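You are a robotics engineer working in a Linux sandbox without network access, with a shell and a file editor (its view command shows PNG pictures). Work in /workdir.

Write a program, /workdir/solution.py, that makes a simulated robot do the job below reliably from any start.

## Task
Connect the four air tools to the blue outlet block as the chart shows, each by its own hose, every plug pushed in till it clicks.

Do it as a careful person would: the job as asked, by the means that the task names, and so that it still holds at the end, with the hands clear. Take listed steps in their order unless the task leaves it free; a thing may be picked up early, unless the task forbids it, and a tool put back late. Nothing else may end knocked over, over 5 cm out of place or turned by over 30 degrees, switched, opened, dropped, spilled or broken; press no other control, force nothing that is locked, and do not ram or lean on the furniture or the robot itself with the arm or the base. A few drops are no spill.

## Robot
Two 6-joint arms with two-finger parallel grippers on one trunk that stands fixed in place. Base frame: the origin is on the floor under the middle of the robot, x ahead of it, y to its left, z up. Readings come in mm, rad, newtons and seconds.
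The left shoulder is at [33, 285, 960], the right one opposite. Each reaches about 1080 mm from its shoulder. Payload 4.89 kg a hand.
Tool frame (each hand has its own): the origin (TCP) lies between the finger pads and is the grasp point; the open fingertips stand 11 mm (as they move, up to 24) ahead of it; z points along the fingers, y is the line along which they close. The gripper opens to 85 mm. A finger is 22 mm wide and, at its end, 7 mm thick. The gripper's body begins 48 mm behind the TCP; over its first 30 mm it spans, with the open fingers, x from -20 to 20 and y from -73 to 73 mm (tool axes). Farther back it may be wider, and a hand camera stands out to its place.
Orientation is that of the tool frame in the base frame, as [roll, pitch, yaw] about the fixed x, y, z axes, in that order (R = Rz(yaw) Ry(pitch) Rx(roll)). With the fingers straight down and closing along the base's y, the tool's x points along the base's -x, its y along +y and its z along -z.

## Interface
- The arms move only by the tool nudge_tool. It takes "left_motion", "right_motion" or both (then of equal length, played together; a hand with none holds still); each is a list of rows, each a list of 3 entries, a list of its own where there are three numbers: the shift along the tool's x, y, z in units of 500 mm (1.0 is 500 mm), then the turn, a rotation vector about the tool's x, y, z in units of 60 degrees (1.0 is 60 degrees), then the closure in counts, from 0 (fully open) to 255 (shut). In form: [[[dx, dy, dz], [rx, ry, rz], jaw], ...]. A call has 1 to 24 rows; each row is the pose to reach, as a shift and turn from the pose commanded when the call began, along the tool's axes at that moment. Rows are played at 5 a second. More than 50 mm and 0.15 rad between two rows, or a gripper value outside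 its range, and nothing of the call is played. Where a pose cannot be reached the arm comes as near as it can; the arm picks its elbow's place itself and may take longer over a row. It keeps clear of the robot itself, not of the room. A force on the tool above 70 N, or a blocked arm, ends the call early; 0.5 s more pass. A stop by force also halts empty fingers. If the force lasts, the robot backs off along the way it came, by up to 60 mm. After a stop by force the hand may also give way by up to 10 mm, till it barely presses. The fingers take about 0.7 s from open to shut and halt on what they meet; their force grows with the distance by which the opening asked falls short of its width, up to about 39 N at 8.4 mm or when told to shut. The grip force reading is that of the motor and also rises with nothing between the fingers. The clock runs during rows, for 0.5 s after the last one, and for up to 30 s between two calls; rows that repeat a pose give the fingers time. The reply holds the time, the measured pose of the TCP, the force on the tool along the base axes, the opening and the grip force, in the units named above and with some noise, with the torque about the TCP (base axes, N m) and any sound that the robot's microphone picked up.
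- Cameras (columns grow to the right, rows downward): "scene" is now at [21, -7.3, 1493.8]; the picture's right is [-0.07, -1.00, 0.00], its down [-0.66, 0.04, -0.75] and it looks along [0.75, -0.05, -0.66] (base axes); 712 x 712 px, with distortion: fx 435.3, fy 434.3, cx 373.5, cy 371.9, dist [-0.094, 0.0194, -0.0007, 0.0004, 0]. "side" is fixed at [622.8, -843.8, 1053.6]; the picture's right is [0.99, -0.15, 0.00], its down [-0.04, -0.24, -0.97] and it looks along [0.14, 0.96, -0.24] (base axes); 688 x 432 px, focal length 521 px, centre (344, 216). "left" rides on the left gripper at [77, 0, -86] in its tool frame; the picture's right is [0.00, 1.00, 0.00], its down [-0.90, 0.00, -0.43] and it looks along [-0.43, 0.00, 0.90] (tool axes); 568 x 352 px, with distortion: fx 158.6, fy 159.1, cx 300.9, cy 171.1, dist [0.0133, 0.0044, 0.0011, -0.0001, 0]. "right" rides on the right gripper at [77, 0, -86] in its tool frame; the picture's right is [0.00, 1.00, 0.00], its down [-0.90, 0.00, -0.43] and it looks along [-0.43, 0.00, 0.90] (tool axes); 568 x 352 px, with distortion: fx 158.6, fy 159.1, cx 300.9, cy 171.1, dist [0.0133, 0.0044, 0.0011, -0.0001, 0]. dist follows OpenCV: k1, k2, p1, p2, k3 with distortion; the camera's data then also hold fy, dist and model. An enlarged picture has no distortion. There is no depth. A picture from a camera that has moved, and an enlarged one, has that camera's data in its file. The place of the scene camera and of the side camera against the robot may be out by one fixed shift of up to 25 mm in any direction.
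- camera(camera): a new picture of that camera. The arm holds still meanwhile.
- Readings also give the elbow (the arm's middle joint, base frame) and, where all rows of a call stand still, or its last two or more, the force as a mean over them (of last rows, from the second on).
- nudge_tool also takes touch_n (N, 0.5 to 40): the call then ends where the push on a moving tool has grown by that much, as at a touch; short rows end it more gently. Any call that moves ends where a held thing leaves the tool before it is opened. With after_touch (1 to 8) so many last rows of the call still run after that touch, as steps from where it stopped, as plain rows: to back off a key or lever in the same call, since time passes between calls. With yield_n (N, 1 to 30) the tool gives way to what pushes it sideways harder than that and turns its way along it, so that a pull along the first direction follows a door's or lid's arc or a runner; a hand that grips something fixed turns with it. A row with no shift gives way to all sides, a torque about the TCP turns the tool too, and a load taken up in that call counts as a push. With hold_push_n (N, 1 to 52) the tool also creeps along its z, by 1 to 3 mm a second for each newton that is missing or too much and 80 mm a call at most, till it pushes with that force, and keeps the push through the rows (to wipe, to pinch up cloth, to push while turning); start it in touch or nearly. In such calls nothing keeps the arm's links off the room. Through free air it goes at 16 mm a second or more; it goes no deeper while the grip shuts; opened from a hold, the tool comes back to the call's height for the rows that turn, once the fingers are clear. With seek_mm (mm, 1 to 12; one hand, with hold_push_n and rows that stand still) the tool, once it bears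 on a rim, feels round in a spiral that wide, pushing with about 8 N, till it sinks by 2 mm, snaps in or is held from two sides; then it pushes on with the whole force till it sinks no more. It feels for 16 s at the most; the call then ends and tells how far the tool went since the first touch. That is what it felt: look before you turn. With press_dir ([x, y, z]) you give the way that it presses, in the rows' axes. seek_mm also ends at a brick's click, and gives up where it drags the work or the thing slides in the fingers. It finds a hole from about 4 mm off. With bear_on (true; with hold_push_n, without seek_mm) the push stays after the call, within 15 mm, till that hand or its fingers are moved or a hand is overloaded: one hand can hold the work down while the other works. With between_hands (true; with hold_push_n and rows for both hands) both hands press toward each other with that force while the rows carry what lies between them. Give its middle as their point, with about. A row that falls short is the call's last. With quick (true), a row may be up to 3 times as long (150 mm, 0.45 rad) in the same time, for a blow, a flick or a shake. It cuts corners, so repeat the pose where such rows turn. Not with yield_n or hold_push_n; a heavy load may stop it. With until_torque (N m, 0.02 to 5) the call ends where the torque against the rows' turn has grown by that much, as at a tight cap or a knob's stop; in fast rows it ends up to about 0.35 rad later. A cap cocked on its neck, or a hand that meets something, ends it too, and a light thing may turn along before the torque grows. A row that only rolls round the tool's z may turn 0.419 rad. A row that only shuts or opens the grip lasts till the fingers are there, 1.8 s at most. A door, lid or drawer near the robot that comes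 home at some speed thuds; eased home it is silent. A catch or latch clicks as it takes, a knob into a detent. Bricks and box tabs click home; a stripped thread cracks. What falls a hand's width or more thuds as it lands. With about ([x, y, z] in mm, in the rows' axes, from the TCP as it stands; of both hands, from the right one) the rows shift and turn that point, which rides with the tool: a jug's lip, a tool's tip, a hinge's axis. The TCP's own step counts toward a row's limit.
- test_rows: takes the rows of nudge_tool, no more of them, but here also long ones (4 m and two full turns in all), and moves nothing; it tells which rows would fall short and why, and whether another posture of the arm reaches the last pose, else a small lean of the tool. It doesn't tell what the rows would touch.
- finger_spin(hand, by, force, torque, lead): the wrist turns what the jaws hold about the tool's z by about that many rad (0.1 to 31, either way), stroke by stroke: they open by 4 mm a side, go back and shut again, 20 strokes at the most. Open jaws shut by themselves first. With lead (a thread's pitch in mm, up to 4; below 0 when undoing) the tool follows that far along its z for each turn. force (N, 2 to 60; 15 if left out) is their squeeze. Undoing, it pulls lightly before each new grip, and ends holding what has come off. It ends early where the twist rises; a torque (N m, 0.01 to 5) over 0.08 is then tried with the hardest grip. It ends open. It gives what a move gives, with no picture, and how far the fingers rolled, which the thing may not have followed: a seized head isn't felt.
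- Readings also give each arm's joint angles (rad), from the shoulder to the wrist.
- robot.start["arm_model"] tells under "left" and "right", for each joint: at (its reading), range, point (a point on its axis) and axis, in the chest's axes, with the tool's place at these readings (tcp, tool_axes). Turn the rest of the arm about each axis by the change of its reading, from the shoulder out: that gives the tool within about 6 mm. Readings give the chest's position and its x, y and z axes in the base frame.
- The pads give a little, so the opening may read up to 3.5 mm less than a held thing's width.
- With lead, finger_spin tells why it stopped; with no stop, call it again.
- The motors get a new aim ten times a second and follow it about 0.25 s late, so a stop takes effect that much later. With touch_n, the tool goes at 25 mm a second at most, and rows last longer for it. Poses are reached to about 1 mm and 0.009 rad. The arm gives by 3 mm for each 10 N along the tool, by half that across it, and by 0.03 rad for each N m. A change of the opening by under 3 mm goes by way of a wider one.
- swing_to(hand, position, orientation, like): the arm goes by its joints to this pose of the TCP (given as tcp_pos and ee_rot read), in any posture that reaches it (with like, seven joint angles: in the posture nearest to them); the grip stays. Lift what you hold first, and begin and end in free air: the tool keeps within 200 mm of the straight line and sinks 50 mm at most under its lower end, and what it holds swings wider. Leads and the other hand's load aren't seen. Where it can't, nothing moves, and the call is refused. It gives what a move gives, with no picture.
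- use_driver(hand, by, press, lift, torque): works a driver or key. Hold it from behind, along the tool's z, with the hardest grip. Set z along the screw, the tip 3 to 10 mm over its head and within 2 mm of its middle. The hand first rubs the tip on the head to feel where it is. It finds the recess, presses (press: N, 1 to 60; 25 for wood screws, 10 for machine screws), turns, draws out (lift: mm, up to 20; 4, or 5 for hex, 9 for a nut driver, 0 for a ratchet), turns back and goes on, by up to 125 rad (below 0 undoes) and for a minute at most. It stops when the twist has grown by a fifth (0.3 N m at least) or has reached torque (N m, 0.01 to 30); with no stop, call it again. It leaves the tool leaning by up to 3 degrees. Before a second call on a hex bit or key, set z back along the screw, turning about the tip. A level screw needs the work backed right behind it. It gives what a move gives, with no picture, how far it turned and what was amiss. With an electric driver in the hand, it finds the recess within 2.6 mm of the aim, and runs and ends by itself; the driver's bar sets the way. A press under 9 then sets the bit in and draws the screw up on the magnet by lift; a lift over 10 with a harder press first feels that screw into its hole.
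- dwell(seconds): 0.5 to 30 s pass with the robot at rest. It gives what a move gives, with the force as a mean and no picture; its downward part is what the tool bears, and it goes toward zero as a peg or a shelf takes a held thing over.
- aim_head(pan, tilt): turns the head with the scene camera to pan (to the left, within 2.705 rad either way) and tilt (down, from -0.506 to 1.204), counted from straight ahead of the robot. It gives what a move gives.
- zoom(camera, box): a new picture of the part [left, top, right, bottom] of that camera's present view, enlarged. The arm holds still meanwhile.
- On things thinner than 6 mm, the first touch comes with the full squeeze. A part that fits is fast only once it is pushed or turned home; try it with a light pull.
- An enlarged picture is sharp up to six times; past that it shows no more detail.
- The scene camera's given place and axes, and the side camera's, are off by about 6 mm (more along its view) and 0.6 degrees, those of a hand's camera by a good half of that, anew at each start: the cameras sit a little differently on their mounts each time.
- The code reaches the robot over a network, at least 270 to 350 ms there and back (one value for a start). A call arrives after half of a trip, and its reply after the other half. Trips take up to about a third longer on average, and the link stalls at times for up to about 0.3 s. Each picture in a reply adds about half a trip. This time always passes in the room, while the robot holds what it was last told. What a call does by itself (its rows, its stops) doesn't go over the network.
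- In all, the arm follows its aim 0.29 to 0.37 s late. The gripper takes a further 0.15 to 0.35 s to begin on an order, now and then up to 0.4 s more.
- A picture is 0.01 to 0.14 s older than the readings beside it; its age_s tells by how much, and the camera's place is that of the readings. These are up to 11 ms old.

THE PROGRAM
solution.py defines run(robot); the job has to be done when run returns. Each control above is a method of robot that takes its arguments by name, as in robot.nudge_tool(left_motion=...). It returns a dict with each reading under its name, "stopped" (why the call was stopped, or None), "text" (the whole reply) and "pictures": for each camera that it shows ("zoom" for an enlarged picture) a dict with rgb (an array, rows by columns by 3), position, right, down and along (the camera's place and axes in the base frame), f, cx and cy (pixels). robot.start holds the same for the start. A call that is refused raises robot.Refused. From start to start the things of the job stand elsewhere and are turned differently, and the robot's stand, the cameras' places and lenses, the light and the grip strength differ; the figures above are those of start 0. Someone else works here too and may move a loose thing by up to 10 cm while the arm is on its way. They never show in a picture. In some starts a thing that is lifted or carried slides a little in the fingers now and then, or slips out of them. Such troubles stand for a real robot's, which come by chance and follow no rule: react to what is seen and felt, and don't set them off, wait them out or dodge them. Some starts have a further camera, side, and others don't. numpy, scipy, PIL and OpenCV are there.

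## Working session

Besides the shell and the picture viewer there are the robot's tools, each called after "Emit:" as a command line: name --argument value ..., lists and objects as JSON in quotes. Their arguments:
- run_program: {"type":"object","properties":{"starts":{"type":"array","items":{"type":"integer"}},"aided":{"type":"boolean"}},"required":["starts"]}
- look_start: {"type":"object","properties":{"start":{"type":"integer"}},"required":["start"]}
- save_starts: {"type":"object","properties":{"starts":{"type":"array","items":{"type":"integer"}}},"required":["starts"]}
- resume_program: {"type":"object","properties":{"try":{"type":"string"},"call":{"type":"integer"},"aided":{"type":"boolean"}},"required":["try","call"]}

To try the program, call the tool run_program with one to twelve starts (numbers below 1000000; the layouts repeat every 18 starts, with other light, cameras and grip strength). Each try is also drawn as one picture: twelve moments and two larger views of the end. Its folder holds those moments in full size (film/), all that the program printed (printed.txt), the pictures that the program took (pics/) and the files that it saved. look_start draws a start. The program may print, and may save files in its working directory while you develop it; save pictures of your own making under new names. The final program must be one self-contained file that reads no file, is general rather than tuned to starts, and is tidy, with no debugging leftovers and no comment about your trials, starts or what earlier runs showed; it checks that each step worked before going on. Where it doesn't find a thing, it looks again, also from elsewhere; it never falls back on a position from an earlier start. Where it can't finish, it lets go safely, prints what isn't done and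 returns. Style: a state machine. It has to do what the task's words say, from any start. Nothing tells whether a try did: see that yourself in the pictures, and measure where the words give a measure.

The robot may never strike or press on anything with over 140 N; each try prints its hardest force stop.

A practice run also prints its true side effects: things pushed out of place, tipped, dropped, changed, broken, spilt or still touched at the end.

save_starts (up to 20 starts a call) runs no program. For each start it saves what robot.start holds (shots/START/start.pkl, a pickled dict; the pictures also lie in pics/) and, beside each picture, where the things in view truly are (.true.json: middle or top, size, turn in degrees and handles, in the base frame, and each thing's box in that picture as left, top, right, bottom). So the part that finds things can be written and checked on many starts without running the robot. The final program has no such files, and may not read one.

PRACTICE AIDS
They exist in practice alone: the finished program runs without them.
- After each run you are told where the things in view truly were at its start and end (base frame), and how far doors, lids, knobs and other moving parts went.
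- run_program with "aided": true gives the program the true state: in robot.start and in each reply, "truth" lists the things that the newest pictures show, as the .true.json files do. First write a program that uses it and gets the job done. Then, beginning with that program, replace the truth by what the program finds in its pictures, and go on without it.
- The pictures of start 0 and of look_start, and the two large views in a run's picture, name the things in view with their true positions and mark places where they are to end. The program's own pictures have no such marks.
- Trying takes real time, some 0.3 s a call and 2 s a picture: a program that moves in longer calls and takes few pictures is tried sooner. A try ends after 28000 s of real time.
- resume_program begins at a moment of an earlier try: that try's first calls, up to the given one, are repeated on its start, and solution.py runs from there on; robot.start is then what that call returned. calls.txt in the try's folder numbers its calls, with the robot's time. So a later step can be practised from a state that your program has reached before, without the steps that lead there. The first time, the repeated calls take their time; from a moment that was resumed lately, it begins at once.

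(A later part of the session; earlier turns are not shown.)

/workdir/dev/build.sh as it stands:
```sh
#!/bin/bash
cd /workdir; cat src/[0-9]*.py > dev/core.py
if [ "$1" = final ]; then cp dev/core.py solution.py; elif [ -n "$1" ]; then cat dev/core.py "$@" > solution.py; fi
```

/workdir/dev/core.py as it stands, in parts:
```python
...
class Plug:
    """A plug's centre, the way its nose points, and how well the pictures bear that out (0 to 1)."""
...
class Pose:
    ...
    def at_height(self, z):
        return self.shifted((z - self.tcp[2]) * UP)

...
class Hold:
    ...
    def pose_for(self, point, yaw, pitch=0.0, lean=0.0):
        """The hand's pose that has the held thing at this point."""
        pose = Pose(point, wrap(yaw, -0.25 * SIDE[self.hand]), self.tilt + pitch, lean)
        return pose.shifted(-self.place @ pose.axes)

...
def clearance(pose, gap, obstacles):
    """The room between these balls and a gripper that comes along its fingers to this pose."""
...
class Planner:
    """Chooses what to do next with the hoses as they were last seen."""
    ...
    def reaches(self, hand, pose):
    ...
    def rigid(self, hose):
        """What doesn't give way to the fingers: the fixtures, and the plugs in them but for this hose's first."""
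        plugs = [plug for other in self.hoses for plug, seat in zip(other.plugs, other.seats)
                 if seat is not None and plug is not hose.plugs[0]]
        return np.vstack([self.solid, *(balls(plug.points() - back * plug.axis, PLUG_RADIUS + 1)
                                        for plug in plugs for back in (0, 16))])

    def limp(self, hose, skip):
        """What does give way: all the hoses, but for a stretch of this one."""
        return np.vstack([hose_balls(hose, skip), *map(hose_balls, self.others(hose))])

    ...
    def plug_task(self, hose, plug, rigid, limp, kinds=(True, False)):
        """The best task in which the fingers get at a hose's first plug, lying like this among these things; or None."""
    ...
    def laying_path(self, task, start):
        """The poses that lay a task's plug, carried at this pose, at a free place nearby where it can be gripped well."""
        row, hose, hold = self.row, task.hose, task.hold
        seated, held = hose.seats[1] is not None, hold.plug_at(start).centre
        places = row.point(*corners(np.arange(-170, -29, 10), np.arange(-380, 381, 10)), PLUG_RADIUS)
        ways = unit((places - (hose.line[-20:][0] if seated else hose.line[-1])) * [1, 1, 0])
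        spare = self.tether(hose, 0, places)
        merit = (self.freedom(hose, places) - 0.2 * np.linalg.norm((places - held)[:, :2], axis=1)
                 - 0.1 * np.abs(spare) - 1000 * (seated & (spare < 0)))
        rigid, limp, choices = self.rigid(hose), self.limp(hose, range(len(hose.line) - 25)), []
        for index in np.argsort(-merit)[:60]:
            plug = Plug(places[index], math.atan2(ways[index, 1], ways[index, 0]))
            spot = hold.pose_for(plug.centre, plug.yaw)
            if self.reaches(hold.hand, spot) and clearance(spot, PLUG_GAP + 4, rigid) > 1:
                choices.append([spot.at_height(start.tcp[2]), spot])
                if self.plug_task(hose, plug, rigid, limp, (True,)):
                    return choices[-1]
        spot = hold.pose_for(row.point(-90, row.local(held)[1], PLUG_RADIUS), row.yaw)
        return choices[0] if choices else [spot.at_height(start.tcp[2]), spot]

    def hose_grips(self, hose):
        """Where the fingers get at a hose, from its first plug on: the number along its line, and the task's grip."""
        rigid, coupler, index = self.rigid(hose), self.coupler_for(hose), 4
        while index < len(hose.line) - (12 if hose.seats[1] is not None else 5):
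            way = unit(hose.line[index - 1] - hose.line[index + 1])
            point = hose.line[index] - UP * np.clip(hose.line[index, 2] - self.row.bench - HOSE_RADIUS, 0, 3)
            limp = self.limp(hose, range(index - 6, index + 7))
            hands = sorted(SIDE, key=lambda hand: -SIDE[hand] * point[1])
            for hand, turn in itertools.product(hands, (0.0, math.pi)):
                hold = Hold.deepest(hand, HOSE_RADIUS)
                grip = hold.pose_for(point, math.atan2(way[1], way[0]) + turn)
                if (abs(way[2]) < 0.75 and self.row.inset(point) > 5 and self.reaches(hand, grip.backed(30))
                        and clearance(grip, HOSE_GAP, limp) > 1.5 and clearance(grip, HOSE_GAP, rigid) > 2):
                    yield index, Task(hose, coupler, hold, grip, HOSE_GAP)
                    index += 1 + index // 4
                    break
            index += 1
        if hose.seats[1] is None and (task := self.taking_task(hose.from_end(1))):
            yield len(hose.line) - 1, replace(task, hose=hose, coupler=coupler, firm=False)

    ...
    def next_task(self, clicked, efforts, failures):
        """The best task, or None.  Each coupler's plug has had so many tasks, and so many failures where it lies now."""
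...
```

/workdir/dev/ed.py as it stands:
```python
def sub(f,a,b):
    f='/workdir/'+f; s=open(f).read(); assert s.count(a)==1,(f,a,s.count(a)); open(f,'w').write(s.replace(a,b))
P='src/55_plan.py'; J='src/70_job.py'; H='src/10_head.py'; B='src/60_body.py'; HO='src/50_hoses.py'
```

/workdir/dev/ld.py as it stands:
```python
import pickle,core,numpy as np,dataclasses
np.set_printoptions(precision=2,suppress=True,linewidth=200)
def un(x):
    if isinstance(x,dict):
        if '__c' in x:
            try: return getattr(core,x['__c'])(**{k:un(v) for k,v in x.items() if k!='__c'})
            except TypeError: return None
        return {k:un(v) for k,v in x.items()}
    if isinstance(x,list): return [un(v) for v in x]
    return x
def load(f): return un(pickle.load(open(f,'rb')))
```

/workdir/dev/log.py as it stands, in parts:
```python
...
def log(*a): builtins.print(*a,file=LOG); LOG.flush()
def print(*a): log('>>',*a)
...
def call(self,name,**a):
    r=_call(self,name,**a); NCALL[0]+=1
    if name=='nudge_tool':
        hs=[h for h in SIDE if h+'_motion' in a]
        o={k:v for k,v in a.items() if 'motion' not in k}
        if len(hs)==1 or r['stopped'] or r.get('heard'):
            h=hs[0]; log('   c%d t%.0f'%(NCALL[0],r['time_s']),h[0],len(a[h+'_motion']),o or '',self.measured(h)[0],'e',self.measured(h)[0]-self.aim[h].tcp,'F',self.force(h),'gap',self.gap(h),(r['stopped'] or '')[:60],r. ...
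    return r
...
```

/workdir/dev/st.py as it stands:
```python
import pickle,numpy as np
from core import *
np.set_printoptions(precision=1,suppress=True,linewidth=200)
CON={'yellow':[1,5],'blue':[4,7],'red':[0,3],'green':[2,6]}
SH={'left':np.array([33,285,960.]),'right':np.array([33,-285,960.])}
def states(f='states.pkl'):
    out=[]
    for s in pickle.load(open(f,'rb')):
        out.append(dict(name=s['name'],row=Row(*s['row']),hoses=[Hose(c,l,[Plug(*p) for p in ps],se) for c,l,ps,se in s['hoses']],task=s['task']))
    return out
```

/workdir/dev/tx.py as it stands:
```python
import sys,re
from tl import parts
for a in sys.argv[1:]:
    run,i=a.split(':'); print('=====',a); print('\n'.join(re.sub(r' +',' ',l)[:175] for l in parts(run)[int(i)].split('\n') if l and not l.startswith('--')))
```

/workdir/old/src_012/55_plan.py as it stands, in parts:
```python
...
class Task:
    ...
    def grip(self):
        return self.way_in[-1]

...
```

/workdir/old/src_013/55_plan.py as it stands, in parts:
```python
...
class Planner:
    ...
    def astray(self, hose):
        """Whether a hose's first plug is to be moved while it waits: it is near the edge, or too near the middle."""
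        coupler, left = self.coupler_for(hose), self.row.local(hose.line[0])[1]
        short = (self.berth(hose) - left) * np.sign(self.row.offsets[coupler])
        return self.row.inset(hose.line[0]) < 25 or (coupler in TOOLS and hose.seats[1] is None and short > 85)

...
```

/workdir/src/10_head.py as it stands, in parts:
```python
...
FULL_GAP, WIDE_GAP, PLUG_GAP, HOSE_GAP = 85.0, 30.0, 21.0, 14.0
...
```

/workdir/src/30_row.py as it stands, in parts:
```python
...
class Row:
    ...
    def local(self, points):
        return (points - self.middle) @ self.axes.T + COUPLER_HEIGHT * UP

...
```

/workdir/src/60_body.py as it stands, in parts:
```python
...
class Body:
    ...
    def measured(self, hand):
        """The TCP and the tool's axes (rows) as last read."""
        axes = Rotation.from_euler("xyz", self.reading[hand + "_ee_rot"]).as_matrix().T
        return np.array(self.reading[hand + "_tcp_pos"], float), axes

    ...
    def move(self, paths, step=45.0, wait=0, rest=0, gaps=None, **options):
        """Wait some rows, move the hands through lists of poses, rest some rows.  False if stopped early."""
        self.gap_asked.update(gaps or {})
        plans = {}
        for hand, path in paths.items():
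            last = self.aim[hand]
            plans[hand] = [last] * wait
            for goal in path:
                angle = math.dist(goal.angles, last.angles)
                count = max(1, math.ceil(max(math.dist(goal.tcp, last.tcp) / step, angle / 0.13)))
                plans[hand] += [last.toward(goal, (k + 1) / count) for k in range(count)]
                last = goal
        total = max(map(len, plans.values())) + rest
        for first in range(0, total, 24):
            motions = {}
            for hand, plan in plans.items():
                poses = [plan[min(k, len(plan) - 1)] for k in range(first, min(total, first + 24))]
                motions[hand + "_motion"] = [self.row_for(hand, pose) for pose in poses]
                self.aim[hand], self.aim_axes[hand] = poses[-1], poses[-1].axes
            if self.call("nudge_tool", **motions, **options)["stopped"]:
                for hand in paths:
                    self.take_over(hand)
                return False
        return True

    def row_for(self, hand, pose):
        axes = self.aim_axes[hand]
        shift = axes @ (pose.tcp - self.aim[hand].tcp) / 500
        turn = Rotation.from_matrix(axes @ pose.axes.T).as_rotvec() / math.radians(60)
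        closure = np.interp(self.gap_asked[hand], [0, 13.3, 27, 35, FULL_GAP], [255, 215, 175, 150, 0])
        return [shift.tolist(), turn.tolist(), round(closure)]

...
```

```bash
cd /workdir/dev; python tx.py 17.83:8 17.83:9 17.83:11 | cut -c1-200; sed -n '168,196p' ../runs/017_start83/calls.txt | cut -c1-200
```

```text
===== 17.83:8
 c159 t311
 yellow 61 [None, None] [-64.8 320.8 7. ] y84 q0.68 [ -79.4 -157.1 7. ] y-86 q0.57
 blue 62 [None, None] [-109.5 -352.8 7. ] y-87 q0.70 [-123.6 126.1 7. ] y88 q0.60
 red 61 [3, None] [-12.8 26.1 43.9] y-2 q0.79 [-233.2 222.4 7. ] y-174 q0.68
 green 62 [2, 6] [-12.3 74.9 44.7] y1 q0.75 [ -13.1 -159.6 44.2] y0 q0.76
 TASK red 0 right tilt 0 lean 0 light place [ 0. 0. 17.] [-233.2 222.4 24. ] 
 fit approach [-0.8 -0.4 0. ] dyaw -0.02 dpitch -0.00 q 0.81
 c169 t335 r 14 {'touch_n': 8.0} [549.3 329.2 764.1] e [-0.8 -2.4 2. ] F [-0.7 -0.2 1. ] gap 20.9 stopped in row 14 (right hand): the force on the tool change 
 c170 t336 r 2 [549.7 332.5 764.1] e [-0.4 0.9 -0.2] F [-0.3 0.6 0.2] gap 21.3 
 c171 t338 r 3 [549.8 332.5 764.3] e [-0.3 0.9 0. ] F [-0.1 -0.1 0.2] gap 15.2 
 place [ 0.2 0. 16. ] grip 24.1
 >> aside to [-89.8 222.9 23. ]
 c172 t339 r 1 [549.6 332. 767.1] e [-0.5 0.4 -0.2] F [ 0.1 -0.4 -0.4] gap 15.2 
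 c173 t344 r 24 {'touch_n': 6.0} [597.7 328.3 828.8] e [-60.8 -3.6 -0.1] F [-0.2 -0.2 -0.3] gap 15.2 
 c174 t346 r 8 {'touch_n': 6.0} [596.9 330. 829.2] e [-95.9 -2. 0.3] F [-0.6 0.1 0.1] gap 15.2 
 c175 t350 r 14 {'touch_n': 6.0} [596.6 332.5 764.4] e [-96.2 0.5 0.8] F [-1.1 -1.2 2.5] gap 15.2 
 c176 t353 r 10 [596.2 326.8 856.5] e [-96.6 -5.2 -9.1] F [-0.3 -0.3 0.7] gap 22.8 
===== 17.83:9
 c176 t353
 yellow 29 NOTWHOLE [None, None] [-65.1 321.4 7. ] y86 q0.55 [-86.7 103.6 7.1] y-83 q0.17
 blue 35 NOTWHOLE [None, None] [-123.7 127.2 7. ] y91 q0.50 [-108.4 -140.8 7. ] y-87 q0.00
 red 27 NOTWHOLE [None, None] [-208. 232.7 7. ] y170 q0.58 [-12. 191.4 9.3] y0 q0.21
 green 41 [6, None] [ -13.6 -159.7 44.3] y1 q0.80 [ 9.4 -192.3 23.3] y0 q0.73
===== 17.83:11
 c194 t388
 yellow 51 NOTWHOLE [None, None] [-65.1 319.9 7. ] y86 q0.67 [-89.4 -74.6 7. ] y-87 q0.00
 blue 93 [None, None] [-124.2 127.1 7. ] y91 q0.65 [-137.5 438.3 22.6] y150 q0.52
 red 51 [3, None] [-13. 26.7 43.2] y-2 q0.68 [-208.4 232.9 7. ] y167 q0.60
 green 32 NOTWHOLE [2, None] [-12.8 75.9 43.8] y1 q0.51 [-182.6 -52.6 7. ] y-107 q0.00
168 330.4 s zoom
169 334.6 s nudge_tool
170 335.9 s nudge_tool
171 337.7 s nudge_tool
172 338.8 s nudge_tool
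173 344.4 s nudge_tool
174 345.8 s nudge_tool
175 349.5 s nudge_tool
176 352.8 s nudge_tool
177 354.7 s nudge_tool
178 355.1 s zoom
179 355.6 s zoom
180 357.2 s nudge_tool
181 357.6 s zoom
182 358.0 s zoom
183 361.8 s nudge_tool
184 362.1 s zoom
185 362.6 s zoom
186 364.2 s nudge_tool
187 364.6 s zoom
188 365.1 s zoom
189 369.2 s nudge_tool
190 369.5 s zoom
191 375.4 s nudge_tool
192 381.0 s nudge_tool
193 386.1 s nudge_tool
194 387.6 s nudge_tool
195 389.7 s nudge_tool
196 390.0 s zoom
```

```bash
cd /workdir/dev; cat > t25.py <<'EOF'
import glob,re,numpy as np
from collections import Counter
N=Counter()
for f in sorted(glob.glob('../runs/0*_start*/log.txt')):
    r=int(f.split('/')[2][:3]); s=f.split('/')[2][9:]
    if r<9 or r in(16,17): continue
    N[r]+=1; P=open(f).read().split('-- survey')[1:]
    for i,t in enumerate(P):
        m=[l for l in t.split('\n') if 'NOTWHOLE' in l and any(float(v.split()[0])<-235 or abs(float(v.split()[1]))>440 for v in re.findall(r'\[([-\d. ]+)\] y',l))]
        if m and i:
            prev=next((p for p in P[:i][::-1] if 'TASK' in p),'')
            print(f'{r}.{s}:{i}',re.sub(r' +',' ',m[0])[:30],'<=',re.sub(r' +',' ',re.sub(r'place \[.*?\]','',re.search(r'TASK (.*)',prev).group(1)))[:90] if prev else '',re.findall(r'>> (.*)',prev)[:1]); break
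    t=open(f).read(); e=[np.abs(np.array(x.split(),float)).max() for x in re.findall(r' e \[(.*?)\](?!.*stopped)',t)]
    if e and max(e)>12: print('   short',r,s,max(e))
print(N)
EOF
python t25.py
```

```text
9.22:14  blue 39 NOTWHOLE [4, None] [- <= red 3 left tilt 0 hose [-179.8 59.6 41.4] RELOC to [-129.8 250.6 28. ] []Traceback (most recent call last):
  File "/workdir/dev/t25.py", line 13, in <module>
    t=open(f).read(); e=[np.abs(np.array(x.split(),float)).max() for x in re.findall(r' e \[(.*?)\](?!.*stopped)',t)]
                                ~~~~~~~~^^^^^^^^^^^^^^^^^
ValueError: could not convert string to float: '0.2]'
```

View /workdir/runs/017_start74/film.png

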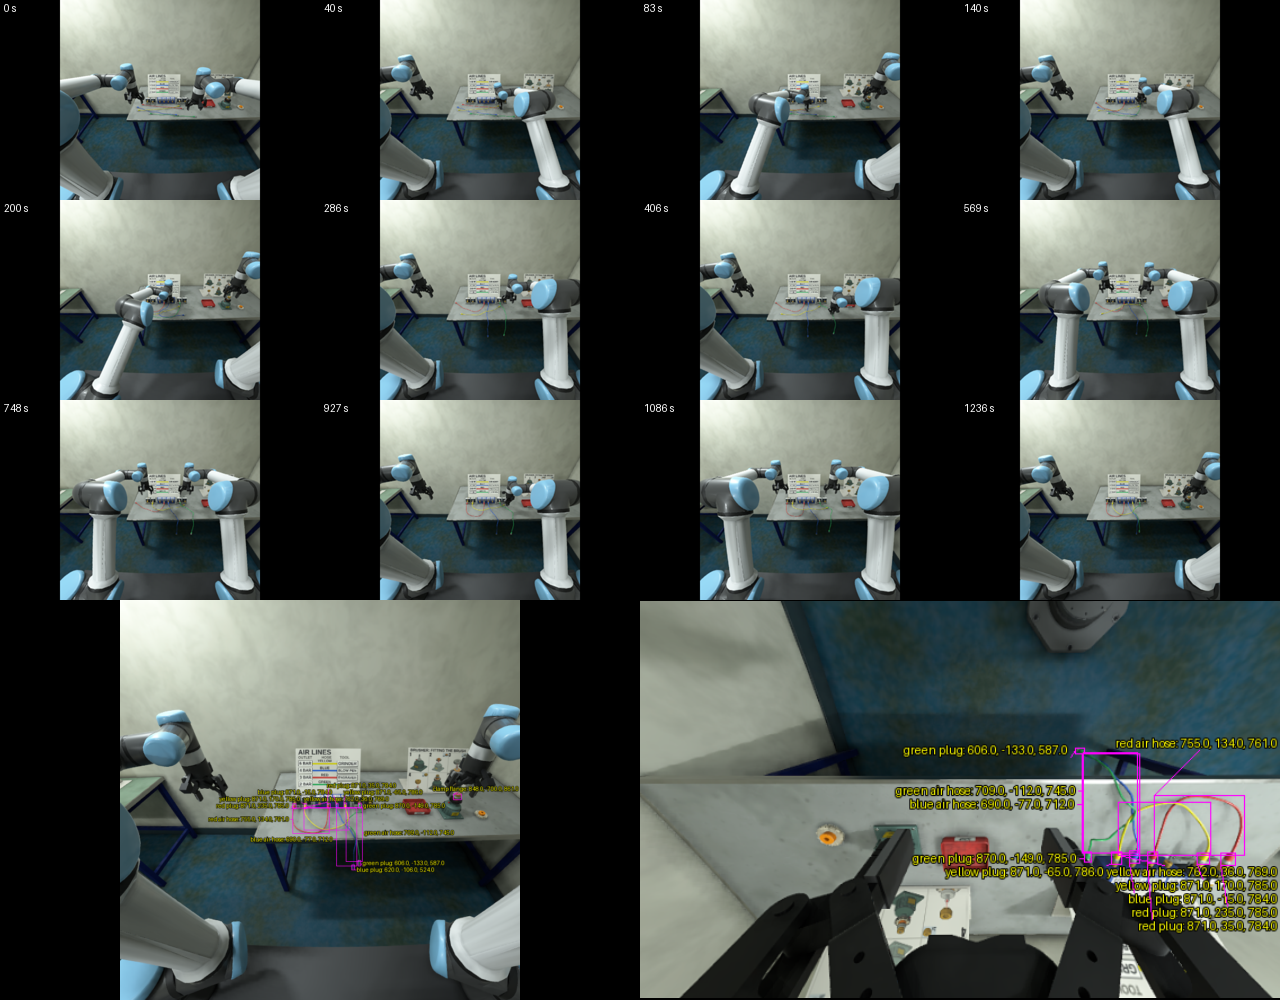

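```bash
cd /workdir/dev; sed -i 's/r'"'"' e \\\[(.\*?)\\\](?!/r'"'"' e \\[([^]]*)\\](?!/' t25.py; python t25.py
```

```text
9.22:14  blue 39 NOTWHOLE [4, None] [- <= red 3 left tilt 0 hose [-179.8 59.6 41.4] RELOC to [-129.8 250.6 28. ] []
12.23:12  yellow 31 NOTWHOLE [1, None]  <= red 3 left tilt 0 hose [-172.8 73.7 24. ] RELOC to [-192.6 293.8 24. ] []
12.25:6  yellow 60 NOTWHOLE [None, Non <= yellow 1 right tilt 0 hose [ -56.7 -126.7 24. ] RELOC to [-176.2 -287. 24. ] []
12.26:9  green 44 NOTWHOLE [2, None] [ <= red 3 right tilt 0 boot [-183.6 -170. 24. ] slide -62  ['The red hose has clicked into coupler 3.']
14.44:14  blue 60 NOTWHOLE [4, None] [- <= blue 7 left tilt 0 lean 15 light [-93.5 124.1 26.8]  ['aside to [-90.3 119.5  26.6]']
15.61:15  yellow 33 NOTWHOLE [1, None]  <= yellow 5 left tilt 0 lean 0 hose [-196.3 59.9 24. ] DRAW to [-151.2 224.9 24. ] []
Counter({13: 12, 14: 12, 15: 12, 12: 6, 11: 4, 9: 2})
```

```bash
cd /workdir/dev; export OMP_NUM_THREADS=1; cat > /tmp/e.py <<'EOF'
from ed import *
sub(B,'''rest some rows.  False if stopped early."""''','''rest some rows.  False if they end short."""''')
sub(B,'''            if self.call("nudge_tool", **motions, **options)["stopped"]:
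''','''            if self.call("nudge_tool", **motions, **options)["stopped"] or any(map(self.astray, paths)):
''')
sub(B,'''    def row_for(self''','''    def astray(self, hand):
        """Whether a hand is far from where it was sent."""
        tcp, axes = self.measured(hand)
        return math.dist(tcp, self.aim[hand].tcp) > 30 or np.abs(axes - self.aim_axes[hand]).max() > 0.2

    def row_for(self''')
s=open('/workdir/'+P).read(); a=s.index("        rigid, limp, choices = self.rigid(hose), self.limp(hose, range(len(hose.line) - 25)), []"); b=s.index('    def hose_grips')
s=s[:a]+'''        rigid, limp, spots = self.rigid(hose), self.limp(hose, range(len(hose.line) - 25)), []
        for index in np.argsort(-merit):
            plug = Plug(places[index], math.atan2(ways[index, 1], ways[index, 0]))
            spot = hold.pose_for(plug.centre, plug.yaw)
            if len(spots) < 60 and self.reaches(hold.hand, spot) and clearance(spot, PLUG_GAP + 4, rigid) > 1:
                spots.append(spot)
                if self.plug_task(hose, plug, rigid, limp, (True,)):
                    break
        else:
            spot = spots[0] if spots else task.grip
        return [spot.at_height(start.tcp[2]), spot]

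'''+s[b:]
open('/workdir/'+P,'w').write(s)
s=open('log.py').read()
s=s.replace("        if len(hs)==1 or r['stopped'] or r.get('heard'):\n            h=hs[0];","        far=max(hs,key=lambda h:math.dist(self.measured(h)[0],self.aim[h].tcp))\n        if len(hs)==1 or r['stopped'] or r.get('heard') or math.dist(self.measured(far)[0],self.aim[far].tcp)>12 or any(map(self.astray,hs)):\n            h=far; any(map(self.astray,hs)) and log('   ASTRAY',r['text'][:200].replace('\\n',' '));")
open('log.py','w').write(s)
EOF
PYTHONPATH=. python /tmp/e.py && ./build.sh dev/log.py && cat > t26.py <<'EOF'
from st import *
import time
S=states('states2.pkl')
for s in S[::40]:
    row=s['row']; P=Planner(row,SH,CON,s['hoses'])
    t=P.next_task({k for h in s['hoses'] for k in h.seats if k is not None},Counter(),Counter())
    if t and t.on_plug and not t.path and not t.in_mouth:
        t0=time.time(); p=P.laying_path(t,t.grip.at_height(830)); print(s['name'],row.local(t.grip.tcp),row.local(p[-1].tcp),'%.2f'%(time.time()-t0))
EOF
python t26.py | head -8
```

```text
12.21:0 [-187.4  152.1   24. ] [-140.6  123.    24. ] 0.03
12.26:4 [-64.8 260.5  24. ] [-61.9 263.3  24. ] 0.01
13.25:0 [-179.2  160.4   24. ] [-139.1  143.1   24. ] 0.01
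13.26:17 [-123.7  298.9   24. ] [-120.3  303.    24. ] 0.01
13.28:16 [-39.4 388.   24. ] [-31.7 323.2  24. ] 0.01
13.31:7 [-188.7  110.2   24. ] [-81.2  83.1  24. ] 0.01
13.33:12 [-197.9   89.3   24. ] [-80.1  73.   24. ] 0.01
14.37:4 [-140.9  372.4   24. ] [-140.1  333.    24. ] 0.01
```

Emit:
run_program --starts '[90,91,92,93,94,95,96,97,98,99,100,101]'

```text
start 90: the program ran to its end; ended at 609 s after 296 calls; force stops 0; side effects: none; picture: runs/018_start90/film.png
truly, at the start (base frame, mm): yellow air hose middle [849.0, -77.0, 743.0]; yellow plug middle [812.0, 159.0, 747.0], turned 72.0 degrees; yellow plug middle [865.0, -316.0, 747.0], turned 56.0 degrees; blue air hose middle [711.0, -135.0, 743.0]; blue plug middle [696.0, 105.0, 747.0], turned 33.0 degrees; blue plug middle [727.0, -374.0, 747.0], turned 107.0 degrees; red air hose middle [861.0, 81.0, 743.0]; red plug middle [834.0, 320.0, 747.0], turned 107.0 degrees; red plug middle [889.0, -157.0, 747.0], turned 114.0 degrees; green air hose middle [788.0, -8.0, 743.0]; green plug middle [729.0, 224.0, 747.0], turned 159.0 degrees; green plug middle [848.0, -241.0, 747.0], turned 143.0 degrees; scrap tray middle [888.0, -550.0, 755.0], turned -90.0 degrees
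truly, at the end (base frame, mm): yellow air hose middle [801.0, -46.0, 762.0]; yellow plug middle [871.0, 119.0, 784.0], turned -129.0 degrees; yellow plug middle [870.0, -116.0, 785.0], turned 90.0 degrees; blue air hose middle [769.0, -122.0, 764.0]; blue plug middle [870.0, -65.0, 784.0], turned -87.0 degrees; blue plug middle [870.0, -264.0, 785.0], turned -95.0 degrees; red air hose middle [753.0, 89.0, 762.0]; red plug middle [871.0, 185.0, 785.0], turned 50.0 degrees; red plug middle [871.0, -15.0, 784.0], turned -164.0 degrees; green air hose middle [758.0, -83.0, 762.0]; green plug middle [871.0, 35.0, 785.0], turned -88.0 degrees; green plug middle [871.0, -200.0, 784.0], turned -91.0 degrees
clicked 8 tasks 12 extra {3: 4} real 552

start 91: the program ran to its end; ended at 773 s after 401 calls; force stops 0; side effects: none; picture: runs/018_start91/film.png
truly, at the start (base frame, mm): yellow air hose middle [685.0, 102.0, 743.0]; yellow plug middle [680.0, 342.0, 747.0], turned 29.0 degrees; yellow plug middle [690.0, -137.0, 747.0], turned 58.0 degrees; blue air hose middle [608.0, -71.0, 743.0]; blue plug middle [595.0, 168.0, 747.0], turned 53.0 degrees; blue plug middle [622.0, -311.0, 747.0], turned 86.0 degrees; red air hose middle [779.0, 134.0, 743.0]; red plug middle [803.0, 372.0, 747.0], turned 112.0 degrees; red plug middle [755.0, -105.0, 747.0], turned 119.0 degrees; green air hose middle [635.0, 149.0, 743.0]; green plug middle [642.0, 389.0, 747.0], turned 129.0 degrees; green plug middle [628.0, -90.0, 747.0], turned 126.0 degrees; scrap tray middle [788.0, -500.0, 755.0], turned -90.0 degrees
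truly, at the end (base frame, mm): yellow air hose middle [663.0, 66.0, 758.0]; yellow plug middle [770.0, 170.0, 784.0], turned -64.0 degrees; yellow plug middle [770.0, -65.0, 784.0], turned 119.0 degrees; blue air hose middle [670.0, -81.0, 759.0]; blue plug middle [770.0, -14.0, 785.0], turned -92.0 degrees; blue plug middle [770.0, -215.0, 784.0], turned -92.0 degrees; red air hose middle [704.0, 128.0, 758.0]; red plug middle [770.0, 235.0, 784.0], turned -91.0 degrees; red plug middle [771.0, 34.0, 785.0], turned 90.0 degrees; green air hose middle [658.0, -34.0, 762.0]; green plug middle [771.0, 85.0, 785.0], turned -85.0 degrees; green plug middle [771.0, -150.0, 785.0], turned -91.0 degrees; clamp flange middle [748.0, -700.0, 861.0], turned -90.0 degrees; clogged brush middle [748.0, -700.0, 844.0], turned -90.0 degrees; scrap tray middle [788.0, -500.0, 755.0], turned -90.0 degrees
clicked 8 tasks 13 extra {3: 1, 2: 1, 6: 2, 1: 1} real 647

start 92: the program ran to its end; ended at 987 s after 497 calls; force stops 0; side effects: none; picture: runs/018_start92/film.png
truly, at the start (base frame, mm): yellow air hose middle [806.0, 91.0, 748.0]; yellow plug middle [786.0, 330.0, 747.0], turned -175.0 degrees; yellow plug middle [856.0, -142.0, 747.0], turned 16.0 degrees; blue air hose middle [764.0, 129.0, 743.0]; blue plug middle [842.0, 354.0, 747.0], turned -61.0 degrees; blue plug middle [711.0, -104.0, 747.0], turned -45.0 degrees; red air hose middle [845.0, 67.0, 747.0]; red plug middle [888.0, 303.0, 747.0], turned 169.0 degrees; red plug middle [810.0, -171.0, 747.0], turned -11.0 degrees; green air hose middle [708.0, -50.0, 743.0]; green plug middle [733.0, 188.0, 747.0], turned 139.0 degrees; green plug middle [683.0, -289.0, 747.0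], turned 129.0 degrees
truly, at the end (base frame, mm): yellow air hose middle [771.0, 34.0, 771.0]; yellow plug middle [871.0, 170.0, 785.0], turned 62.0 degrees; yellow plug middle [871.0, -66.0, 785.0], turned 93.0 degrees; blue air hose middle [689.0, -62.0, 709.0]; blue plug middle [870.0, -16.0, 785.0], turned 90.0 degrees; blue plug middle [622.0, -82.0, 519.0], turned 176.0 degrees; red air hose middle [755.0, 131.0, 762.0]; red plug middle [871.0, 235.0, 785.0], turned 80.0 degrees; red plug middle [871.0, 35.0, 784.0], turned 91.0 degrees; green air hose middle [762.0, -56.0, 771.0]; green plug middle [871.0, 84.0, 785.0], turned -88.0 degrees; green plug middle [870.0, -149.0, 785.0], turned -91.0 degrees; clamp flange middle [848.0, -700.0, 861.0], turned -90.0 degrees; clogged brush middle [848.0, -700.0, 844.0], turned -90.0 degrees
clicked 7 tasks 24 extra {7: 16} real 869

start 93: the program ran to its end; ended at 548 s after 273 calls; force stops 0; side effects: none; picture: runs/018_start93/film.png
truly, at the start (base frame, mm): yellow air hose middle [748.0, -201.0, 744.0]; yellow plug middle [687.0, 30.0, 747.0], turned -164.0 degrees; yellow plug middle [801.0, -435.0, 747.0], turned 16.0 degrees; blue air hose middle [601.0, -171.0, 743.0]; blue plug middle [596.0, 68.0, 747.0], turned 31.0 degrees; blue plug middle [607.0, -411.0, 747.0], turned 105.0 degrees; red air hose middle [781.0, 72.0, 748.0]; red plug middle [846.0, 302.0, 747.0], turned 160.0 degrees; red plug middle [718.0, -159.0, 748.0], turned -26.0 degrees; green air hose middle [735.0, -133.0, 743.0]; green plug middle [745.0, 104.0, 747.0], turned 171.0 degrees; green plug middle [697.0, -369.0, 747.0], turned -176.0 degrees; scrap tray middle [788.0, -600.0, 755.0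], turned -90.0 degrees
truly, at the end (base frame, mm): yellow air hose middle [688.0, -89.0, 766.0]; yellow plug middle [770.0, 69.0, 784.0], turned 94.0 degrees; yellow plug middle [770.0, -166.0, 785.0], turned 91.0 degrees; blue air hose middle [669.0, -175.0, 764.0]; blue plug middle [771.0, -115.0, 785.0], turned 88.0 degrees; blue plug middle [770.0, -315.0, 785.0], turned 137.0 degrees; red air hose middle [654.0, 45.0, 766.0]; red plug middle [771.0, 135.0, 785.0], turned 88.0 degrees; red plug middle [770.0, -65.0, 784.0], turned 92.0 degrees; green air hose middle [660.0, -119.0, 761.0]; green plug middle [770.0, -15.0, 784.0], turned 84.0 degrees; green plug middle [770.0, -250.0, 784.0], turned -159.0 degrees; scrap tray middle [788.0, -600.0, 755.0], turned -90.0 degrees
clicked 8 tasks 10 extra {7: 1, 3: 1} real 529

start 94: the program ran to its end; ended at 509 s after 272 calls; force stops 0; side effects: none; picture: runs/018_start94/film.png
truly, at the start (base frame, mm): yellow air hose middle [667.0, -78.0, 745.0]; yellow plug middle [643.0, 159.0, 748.0], turned -75.0 degrees; yellow plug middle [653.0, -316.0, 747.0], turned 169.0 degrees; blue air hose middle [636.0, 5.0, 743.0]; blue plug middle [682.0, 241.0, 747.0], turned 69.0 degrees; blue plug middle [599.0, -232.0, 747.0], turned 89.0 degrees; red air hose middle [752.0, 25.0, 743.0]; red plug middle [784.0, 263.0, 747.0], turned 77.0 degrees; red plug middle [735.0, -214.0, 747.0], turned 115.0 degrees; green air hose middle [689.0, -49.0, 744.0]; green plug middle [604.0, 172.0, 747.0], turned -68.0 degrees; green plug middle [722.0, -283.0, 747.0], turned -8.0 degrees
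truly, at the end (base frame, mm): yellow air hose middle [668.0, -3.0, 769.0]; yellow plug middle [771.0, 120.0, 785.0], turned 83.0 degrees; yellow plug middle [770.0, -115.0, 784.0], turned -128.0 degrees; blue air hose middle [675.0, -114.0, 770.0]; blue plug middle [770.0, -64.0, 785.0], turned 86.0 degrees; blue plug middle [770.0, -265.0, 784.0], turned -94.0 degrees; red air hose middle [658.0, 69.0, 759.0]; red plug middle [771.0, 185.0, 784.0], turned -57.0 degrees; red plug middle [770.0, -15.0, 784.0], turned 95.0 degrees; green air hose middle [660.0, -99.0, 762.0]; green plug middle [771.0, 35.0, 785.0], turned -6.0 degrees; green plug middle [770.0, -200.0, 784.0], turned -109.0 degrees; clamp flange middle [748.0, -750.0, 861.0], turned -90.0 degrees; scrap tray middle [788.0, -550.0, 755.0], turned -90.0 degrees; clogged brush middle [748.0, -750.0, 844.0], turned -90.0 degrees
clicked 8 tasks 9 extra {5: 1} real 465

start 95: the program ran to its end; ended at 606 s after 299 calls; force stops 0; side effects: none; picture: runs/018_start95/film.png
truly, at the start (base frame, mm): yellow air hose middle [788.0, 164.0, 744.0]; yellow plug middle [726.0, 395.0, 747.0], turned 170.0 degrees; yellow plug middle [877.0, -57.0, 748.0], turned -56.0 degrees; blue air hose middle [701.0, 54.0, 743.0]; blue plug middle [705.0, 294.0, 747.0], turned 30.0 degrees; blue plug middle [697.0, -186.0, 747.0], turned 101.0 degrees; red air hose middle [839.0, 11.0, 743.0]; red plug middle [840.0, 250.0, 747.0], turned -154.0 degrees; red plug middle [845.0, -228.0, 747.0], turned -154.0 degrees; green air hose middle [733.0, -13.0, 743.0]; green plug middle [753.0, 226.0, 747.0], turned 121.0 degrees; green plug middle [712.0, -252.0, 747.0], turned 120.0 degrees
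truly, at the end (base frame, mm): yellow air hose middle [758.0, 101.0, 763.0]; yellow plug middle [870.0, 220.0, 786.0], turned 135.0 degrees; yellow plug middle [871.0, -15.0, 785.0], turned 91.0 degrees; blue air hose middle [755.0, -64.0, 761.0]; blue plug middle [871.0, 35.0, 785.0], turned 89.0 degrees; blue plug middle [871.0, -165.0, 784.0], turned -155.0 degrees; red air hose middle [769.0, 219.0, 760.0]; red plug middle [870.0, 286.0, 785.0], turned 87.0 degrees; red plug middle [871.0, 85.0, 784.0], turned -96.0 degrees; green air hose middle [759.0, 30.0, 761.0]; green plug middle [871.0, 135.0, 785.0], turned -72.0 degrees; green plug middle [871.0, -100.0, 785.0], turned -129.0 degrees; clamp flange middle [848.0, -650.0, 861.0], turned -90.0 degrees; clogged brush middle [848.0, -650.0, 844.0], turned -90.0 degrees
clicked 8 tasks 12 extra {2: 1, 5: 1, 3: 2} real 564

start 96: the program ran to its end; ended at 528 s after 262 calls; force stops 0; side effects: none; picture: runs/018_start96/film.png
truly, at the start (base frame, mm): yellow air hose middle [820.0, -155.0, 743.0]; yellow plug middle [809.0, 84.0, 747.0], turned 31.0 degrees; yellow plug middle [830.0, -395.0, 747.0], turned 59.0 degrees; blue air hose middle [664.0, -121.0, 743.0]; blue plug middle [653.0, 118.0, 747.0], turned 32.0 degrees; blue plug middle [676.0, -361.0, 747.0], turned 106.0 degrees; red air hose middle [750.0, 47.0, 743.0]; red plug middle [750.0, 287.0, 747.0], turned 118.0 degrees; red plug middle [752.0, -193.0, 747.0], turned 125.0 degrees; green air hose middle [694.0, 33.0, 743.0]; green plug middle [705.0, 273.0, 747.0], turned 143.0 degrees; green plug middle [683.0, -206.0, 747.0], turned 133.0 degrees; scrap tray middle [838.0, -550.0, 755.0], turned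 -90.0 degrees; clamp flange middle [798.0, -750.0, 861.0], turned -90.0 degrees
truly, at the end (base frame, mm): yellow air hose middle [708.0, 2.0, 760.0]; yellow plug middle [821.0, 120.0, 784.0], turned -9.0 degrees; yellow plug middle [821.0, -115.0, 784.0], turned -158.0 degrees; blue air hose middle [705.0, -161.0, 761.0]; blue plug middle [820.0, -65.0, 784.0], turned 85.0 degrees; blue plug middle [821.0, -265.0, 785.0], turned 147.0 degrees; red air hose middle [704.0, 84.0, 762.0]; red plug middle [821.0, 185.0, 784.0], turned -89.0 degrees; red plug middle [821.0, -15.0, 785.0], turned -93.0 degrees; green air hose middle [707.0, -84.0, 765.0]; green plug middle [821.0, 35.0, 784.0], turned 6.0 degrees; green plug middle [821.0, -200.0, 784.0], turned 113.0 degrees; clamp flange middle [798.0, -750.0, 861.0], turned -90.0 degrees
clicked 8 tasks 10 extra {5: 1, 1: 1} real 469

start 97: the program ran to its end; ended at 1069 s after 524 calls; force stops 0; side effects: none; picture: runs/018_start97/film.png
truly, at the start (base frame, mm): yellow air hose middle [783.0, -81.0, 744.0]; yellow plug middle [818.0, 155.0, 747.0], turned -99.0 degrees; yellow plug middle [758.0, -319.0, 747.0], turned 177.0 degrees; blue air hose middle [704.0, -6.0, 744.0]; blue plug middle [653.0, 227.0, 747.0], turned 13.0 degrees; blue plug middle [751.0, -240.0, 747.0], turned -170.0 degrees; red air hose middle [763.0, 169.0, 743.0]; red plug middle [698.0, 398.0, 747.0], turned -7.0 degrees; red plug middle [834.0, -60.0, 747.0], turned -110.0 degrees; green air hose middle [720.0, 95.0, 744.0]; green plug middle [761.0, 331.0, 747.0], turned -104.0 degrees; green plug middle [696.0, -144.0, 747.0], turned 16.0 degrees
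truly, at the end (base frame, mm): yellow air hose middle [702.0, 165.0, 760.0]; yellow plug middle [821.0, 220.0, 785.0], turned 89.0 degrees; yellow plug middle [684.0, -41.0, 747.0], turned 179.0 degrees; blue air hose middle [727.0, -20.0, 765.0]; blue plug middle [820.0, 36.0, 785.0], turned 40.0 degrees; blue plug middle [821.0, -165.0, 785.0], turned -94.0 degrees; red air hose middle [704.0, 187.0, 759.0]; red plug middle [820.0, 284.0, 784.0], turned 61.0 degrees; red plug middle [820.0, 85.0, 785.0], turned -78.0 degrees; green air hose middle [708.0, 16.0, 761.0]; green plug middle [821.0, 135.0, 784.0], turned 52.0 degrees; green plug middle [820.0, -100.0, 784.0], turned -122.0 degrees; clamp flange middle [798.0, -650.0, 861.0], turned -90.0 degrees; clogged brush middle [798.0, -650.0, 844.0], turned -90.0 degrees; scrap tray middle [838.0, -450.0, 755.0], turned -90.0 degrees
clicked 7 tasks 24 extra {4: 1, 1: 2, 3: 1, 0: 1, 5: 11} real 962

start 98: the program ran to its end; ended at 668 s after 317 calls; force stops 0; side effects: none; picture: runs/018_start98/film.png
truly, at the start (base frame, mm): yellow air hose middle [760.0, 2.0, 744.0]; yellow plug middle [738.0, 240.0, 747.0], turned 174.0 degrees; yellow plug middle [782.0, -236.0, 747.0], turned -4.0 degrees; blue air hose middle [722.0, 163.0, 743.0]; blue plug middle [728.0, 402.0, 747.0], turned -13.0 degrees; blue plug middle [752.0, -70.0, 748.0], turned -68.0 degrees; red air hose middle [758.0, 43.0, 743.0]; red plug middle [776.0, 281.0, 747.0], turned -154.0 degrees; red plug middle [737.0, -195.0, 747.0], turned 175.0 degrees; green air hose middle [627.0, 87.0, 743.0]; green plug middle [613.0, 327.0, 747.0], turned 149.0 degrees; green plug middle [641.0, -152.0, 747.0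], turned 139.0 degrees
truly, at the end (base frame, mm): yellow air hose middle [660.0, 106.0, 762.0]; yellow plug middle [771.0, 220.0, 784.0], turned 86.0 degrees; yellow plug middle [771.0, -15.0, 784.0], turned -141.0 degrees; blue air hose middle [663.0, -34.0, 773.0]; blue plug middle [770.0, 35.0, 785.0], turned -37.0 degrees; blue plug middle [771.0, -165.0, 785.0], turned 89.0 degrees; red air hose middle [660.0, 162.0, 762.0]; red plug middle [770.0, 284.0, 785.0], turned 92.0 degrees; red plug middle [770.0, 84.0, 785.0], turned 92.0 degrees; green air hose middle [658.0, 18.0, 761.0]; green plug middle [771.0, 135.0, 784.0], turned -32.0 degrees; green plug middle [771.0, -100.0, 784.0], turned -145.0 degrees; clamp flange middle [748.0, -650.0, 861.0], turned -90.0 degrees; clogged brush middle [748.0, -650.0, 844.0], turned -90.0 degrees; scrap tray middle [788.0, -450.0, 755.0], turned -90.0 degrees
clicked 8 tasks 12 extra {7: 4} real 628

start 99: the program ran to its end; ended at 502 s after 254 calls; force stops 0; side effects: none; picture: runs/018_start99/film.png
truly, at the start (base frame, mm): yellow air hose middle [784.0, -83.0, 743.0]; yellow plug middle [800.0, 156.0, 747.0], turned 25.0 degrees; yellow plug middle [768.0, -322.0, 747.0], turned 55.0 degrees; blue air hose middle [646.0, 66.0, 743.0]; blue plug middle [645.0, 306.0, 747.0], turned 30.0 degrees; blue plug middle [647.0, -174.0, 747.0], turned 104.0 degrees; red air hose middle [744.0, 27.0, 743.0]; red plug middle [724.0, 263.0, 747.0], turned -9.0 degrees; red plug middle [753.0, -210.0, 747.0], turned -147.0 degrees; green air hose middle [711.0, -66.0, 744.0]; green plug middle [754.0, 166.0, 748.0], turned -112.0 degrees; green plug middle [709.0, -304.0, 747.0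], turned 0.0 degrees
truly, at the end (base frame, mm): yellow air hose middle [732.0, 25.0, 763.0]; yellow plug middle [820.0, 170.0, 784.0], turned 107.0 degrees; yellow plug middle [820.0, -66.0, 785.0], turned 97.0 degrees; blue air hose middle [727.0, -69.0, 761.0]; blue plug middle [820.0, -15.0, 784.0], turned 81.0 degrees; blue plug middle [820.0, -214.0, 785.0], turned 103.0 degrees; red air hose middle [706.0, 127.0, 760.0]; red plug middle [821.0, 235.0, 785.0], turned -49.0 degrees; red plug middle [821.0, 35.0, 784.0], turned 129.0 degrees; green air hose middle [708.0, -33.0, 762.0]; green plug middle [821.0, 85.0, 785.0], turned -72.0 degrees; green plug middle [820.0, -150.0, 784.0], turned -169.0 degrees; clamp flange middle [798.0, -700.0, 861.0], turned -90.0 degrees; clogged brush middle [798.0, -700.0, 844.0], turned -90.0 degrees; scrap tray middle [838.0, -500.0, 755.0], turned -90.0 degrees
clicked 8 tasks 9 extra {3: 1} real 457

start 100: the program ran to its end; ended at 659 s after 322 calls; force stops 0; side effects: none; picture: runs/018_start100/film.png
truly, at the start (base frame, mm): yellow air hose middle [749.0, -79.0, 744.0]; yellow plug middle [698.0, 152.0, 747.0], turned -71.0 degrees; yellow plug middle [804.0, -310.0, 747.0], turned -11.0 degrees; blue air hose middle [755.0, 24.0, 744.0]; blue plug middle [719.0, 259.0, 747.0], turned 177.0 degrees; blue plug middle [813.0, -207.0, 747.0], turned 12.0 degrees; red air hose middle [736.0, -92.0, 748.0]; red plug middle [761.0, 147.0, 747.0], turned -9.0 degrees; red plug middle [706.0, -330.0, 747.0], turned 174.0 degrees; green air hose middle [730.0, 54.0, 743.0]; green plug middle [777.0, 288.0, 747.0], turned -139.0 degrees; green plug middle [688.0, -181.0, 747.0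], turned 157.0 degrees
truly, at the end (base frame, mm): yellow air hose middle [707.0, 6.0, 764.0]; yellow plug middle [821.0, 120.0, 784.0], turned 36.0 degrees; yellow plug middle [820.0, -115.0, 784.0], turned -136.0 degrees; blue air hose middle [704.0, -178.0, 762.0]; blue plug middle [821.0, -65.0, 784.0], turned 6.0 degrees; blue plug middle [820.0, -266.0, 785.0], turned 121.0 degrees; red air hose middle [706.0, 73.0, 761.0]; red plug middle [821.0, 185.0, 785.0], turned -89.0 degrees; red plug middle [821.0, -15.0, 785.0], turned -90.0 degrees; green air hose middle [708.0, -77.0, 764.0]; green plug middle [821.0, 35.0, 785.0], turned 45.0 degrees; green plug middle [820.0, -200.0, 785.0], turned -73.0 degrees; clamp flange middle [798.0, -750.0, 861.0], turned -90.0 degrees
clicked 8 tasks 12 extra {7: 1, 4: 3} real 640

start 101: the program ran to its end; ended at 522 s after 254 calls; force stops 0; side effects: none; picture: runs/018_start101/film.png
truly, at the start (base frame, mm): yellow air hose middle [702.0, 192.0, 743.0]; yellow plug middle [718.0, 431.0, 747.0], turned 64.0 degrees; yellow plug middle [703.0, -47.0, 747.0], turned 115.0 degrees; blue air hose middle [667.0, -5.0, 743.0]; blue plug middle [661.0, 235.0, 747.0], turned 35.0 degrees; blue plug middle [673.0, -244.0, 747.0], turned 102.0 degrees; red air hose middle [719.0, 82.0, 744.0]; red plug middle [660.0, 312.0, 747.0], turned -65.0 degrees; red plug middle [744.0, -155.0, 747.0], turned 10.0 degrees; green air hose middle [615.0, 142.0, 743.0]; green plug middle [604.0, 382.0, 747.0], turned 149.0 degrees; green plug middle [627.0, -97.0, 747.0], turned 139.0 degrees; air line chart middle [985.0, 144.0, 873.0], turned -94.0 degrees
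truly, at the end (base frame, mm): yellow air hose middle [659.0, 158.0, 761.0]; yellow plug middle [771.0, 270.0, 785.0], turned -55.0 degrees; yellow plug middle [771.0, 35.0, 785.0], turned -152.0 degrees; blue air hose middle [658.0, -1.0, 760.0]; blue plug middle [771.0, 85.0, 785.0], turned -90.0 degrees; blue plug middle [770.0, -115.0, 784.0], turned -91.0 degrees; red air hose middle [667.0, 200.0, 764.0]; red plug middle [771.0, 335.0, 784.0], turned 30.0 degrees; red plug middle [771.0, 135.0, 784.0], turned 95.0 degrees; green air hose middle [671.0, 43.0, 768.0]; green plug middle [771.0, 185.0, 785.0], turned -22.0 degrees; green plug middle [771.0, -50.0, 784.0], turned -164.0 degrees; clamp flange middle [748.0, -600.0, 861.0], turned -90.0 degrees; clogged brush middle [748.0, -600.0, 844.0], turned -90.0 degrees; scrap tray middle [788.0, -400.0, 755.0], turned -90.0 degrees
clicked 8 tasks 9 extra {1: 1} real 469
```

```bash
cd /workdir; cp -r src old/src_018; cd dev; export OMP_NUM_THREADS=1; ls -la ../runs/018_start92/; timeout 500 python ev2.py | tail -1; grep -c ASTRAY ../runs/018*/log.txt | grep -v ':0'; python tl.py 18.92 18.97 | cut -c1-150
```

```text
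total 10976
drwxr-xr-x  4 agent agent    4096 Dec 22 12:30 .
drwxr-xr-x 96 agent agent    4096 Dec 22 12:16 ..
-rw-r--r--  1 agent agent    9957 Jan  1  1970 calls.txt
-rw-r--r--  1 agent agent 9912709 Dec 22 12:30 d.pkl
drwxr-xr-x  2 agent agent    4096 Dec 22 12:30 film
-rw-r--r--  1 agent agent 1135402 Jan  1  1970 film.png
-rw-r--r--  1 agent agent   39331 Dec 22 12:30 log.txt
drwxr-xr-x  2 agent agent   20480 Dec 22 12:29 pics
-rw-r--r--  1 agent agent      42 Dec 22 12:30 printed.txt
-rw-r--r--  1 agent agent   88697 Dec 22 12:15 solution.py
1227
../runs/018_start101/log.txt:1
../runs/018_start90/log.txt:1
../runs/018_start92/log.txt:1
../runs/018_start93/log.txt:1
../runs/018_start96/log.txt:1
18.92:0 - red 3 right tilt 12 firm [-71 -169 25]   | clicked  
18.92:1 - yellow 5 right lean 15 firm [-42 -147 26]   | clicked  
18.92:2 - green 6 right firm [-199 -290 24]   | clicked  
18.92:3 - blue 4 left tilt 12 firm [-45 334 25]   | clicked  
18.92:4 T yellow 1 left firm [-124 276 24]   | clicked  
18.92:5 T green 2 left firm [-167 189 24]   | clicked  
18.92:6 T blue 7 right firm [-171 -195 24]   | the plug slipped out. 
18.92:8 T blue 7 right hose [-229 -25 24] DRAW to [-65 -175 24] plug -468 -91 3 |  l:F3stopped
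18.92:10 T red 0 left firm [16 345 24]   | clicked  
18.92:12 T blue 7 right hose [-219 -152 131] DRAW to [-144 -168 24] plug -202 -204 182 | it isn't where it was. 
18.92:14 T blue 7 right hose [-213 -116 90] DRAW to [-138 -131 24] plug -201 -204 181 | it isn't where it was. 
18.92:16 T blue 7 right hose [-219 -144 118] DRAW to [-159 -144 24] plug -201 -204 179 | it isn't where it was. 
18.92:18 T blue 7 right hose [-212 -110 83] DRAW to [-107 -140 24] plug -199 -201 181 | it isn't where it was. 
18.92:20 T blue 7 right hose [-197 -79 51] DRAW to [-77 -169 24] plug -202 -202 181 |  l:F3stopped
18.92:22 T blue 7 right hose [-223 -134 105] DRAW to [-178 -119 24] plug -200 -201 182 | it isn't where it was. 
18.92:24 T blue 7 right hose [-190 -80 50] DRAW to [-175 -50 24] plug -198 -200 180 | the fingers didn't close on it alone. 
18.92:26 T blue 7 right hose [-222 -81 33] DRAW to [-57 -186 24] plug -439 -187 3 |  l:F3stopped
18.92:28 T blue 7 right hose [-221 -142 119] DRAW to [-176 -143 24] plug -205 -184 157 | it isn't where it was. 
18.92:30 T blue 7 right hose [-217 -120 98] DRAW to [-142 -135 24] plug -204 -187 162 | it isn't where it was. 
18.92:32 T blue 7 right hose [-222 -142 119] DRAW to [-162 -67 24] plug -205 -183 156 | it isn't where it was. 
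18.92:34 T blue 7 right hose [-220 -125 101] DRAW to [-160 -140 24] plug -205 -184 156 | it isn't where it was. 
18.92:36 T blue 7 right hose [-219 -121 97] DRAW to [-114 -136 24] plug -205 -185 158 | it isn't where it was. 
18.92:38 T blue 7 right hose [-215 -97 73] DRAW to [-170 97 24] plug -207 -186 157 | it isn't where it was. 
18.92:40 T blue 7 right hose [-222 -143 120] DRAW to [-162 -68 24] plug -205 -184 156 | it isn't where it was. 
18.97:0 - blue 4 left firm [-179 160 24]   | the plug didn't snap in. 
18.97:1 - blue 4 left firm [-23 -24 60] INMOUTH   | clicked  
18.97:2 - yellow 1 left lean -30 light [-24 105 27]   | 
18.97:3 - yellow 1 left firm [-142 72 24]   | clicked  
18.97:4 T blue 7 right firm [-82 -342 24]   | clicked  
18.97:5 - green 2 left firm [-74 264 24]   | clicked  
18.97:6 T green 6 right firm [-131 -259 24]   | clicked  
18.97:7 - red 3 right lean 30 light [-12 -115 27]   | 
18.97:8 - red 3 left firm [-65 -93 24]   | clicked  
18.97:9 T red 0 left firm [-142 387 24]   | clicked  
18.97:10 T yellow 5 left hose [-123 91 35] DRAW to [-139 181 24] plug -94 -236 7 | 
18.97:12 T yellow 5 left hose [-158 147 33] DRAW to [-158 177 24] plug -120 -156 7 |  w:F5
18.97:14 T yellow 5 left hose [-159 159 34] DRAW to [-160 189 24] plug -130 -148 7 | 
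18.97:16 T yellow 5 left hose [-162 170 31] DRAW to [-162 200 24] plug -142 -123 8 | 
18.97:17 T yellow 5 left hose [-166 168 30] DRAW to [-166 198 24] plug -140 -101 7 | 
18.97:18 T yellow 5 left hose [-162 160 26] DRAW to [-162 190 24] plug -150 -109 7 | 
18.97:19 T red 0 left firm [-22 225 62] INMOUTH   | clicked  
18.97:20 T yellow 5 left hose [-150 113 31] DRAW to [-165 143 24] plug -149 -109 7 |  w:F6
18.97:21 T yellow 5 left hose [-153 118 29] DRAW to [-168 148 24] plug -141 -126 8 |  w:F6
18.97:22 T yellow 5 left hose [-148 100 32] DRAW to [-163 130 24] plug -139 -120 7 |  w:F4
18.97:23 - yellow 1 left firm [-21 161 61] INMOUTH   | clicked  
18.97:24 T yellow 5 left hose [-163 169 32] DRAW to [-163 199 24] plug -140 -121 7 | 
18.97:25 T yellow 5 left hose [-159 164 33] DRAW to [-174 194 24] plug -142 -96 7 | 
18.97:26 T yellow 5 left hose [-150 143 34] DRAW to [-150 173 24] plug -149 -95 7 | 
```

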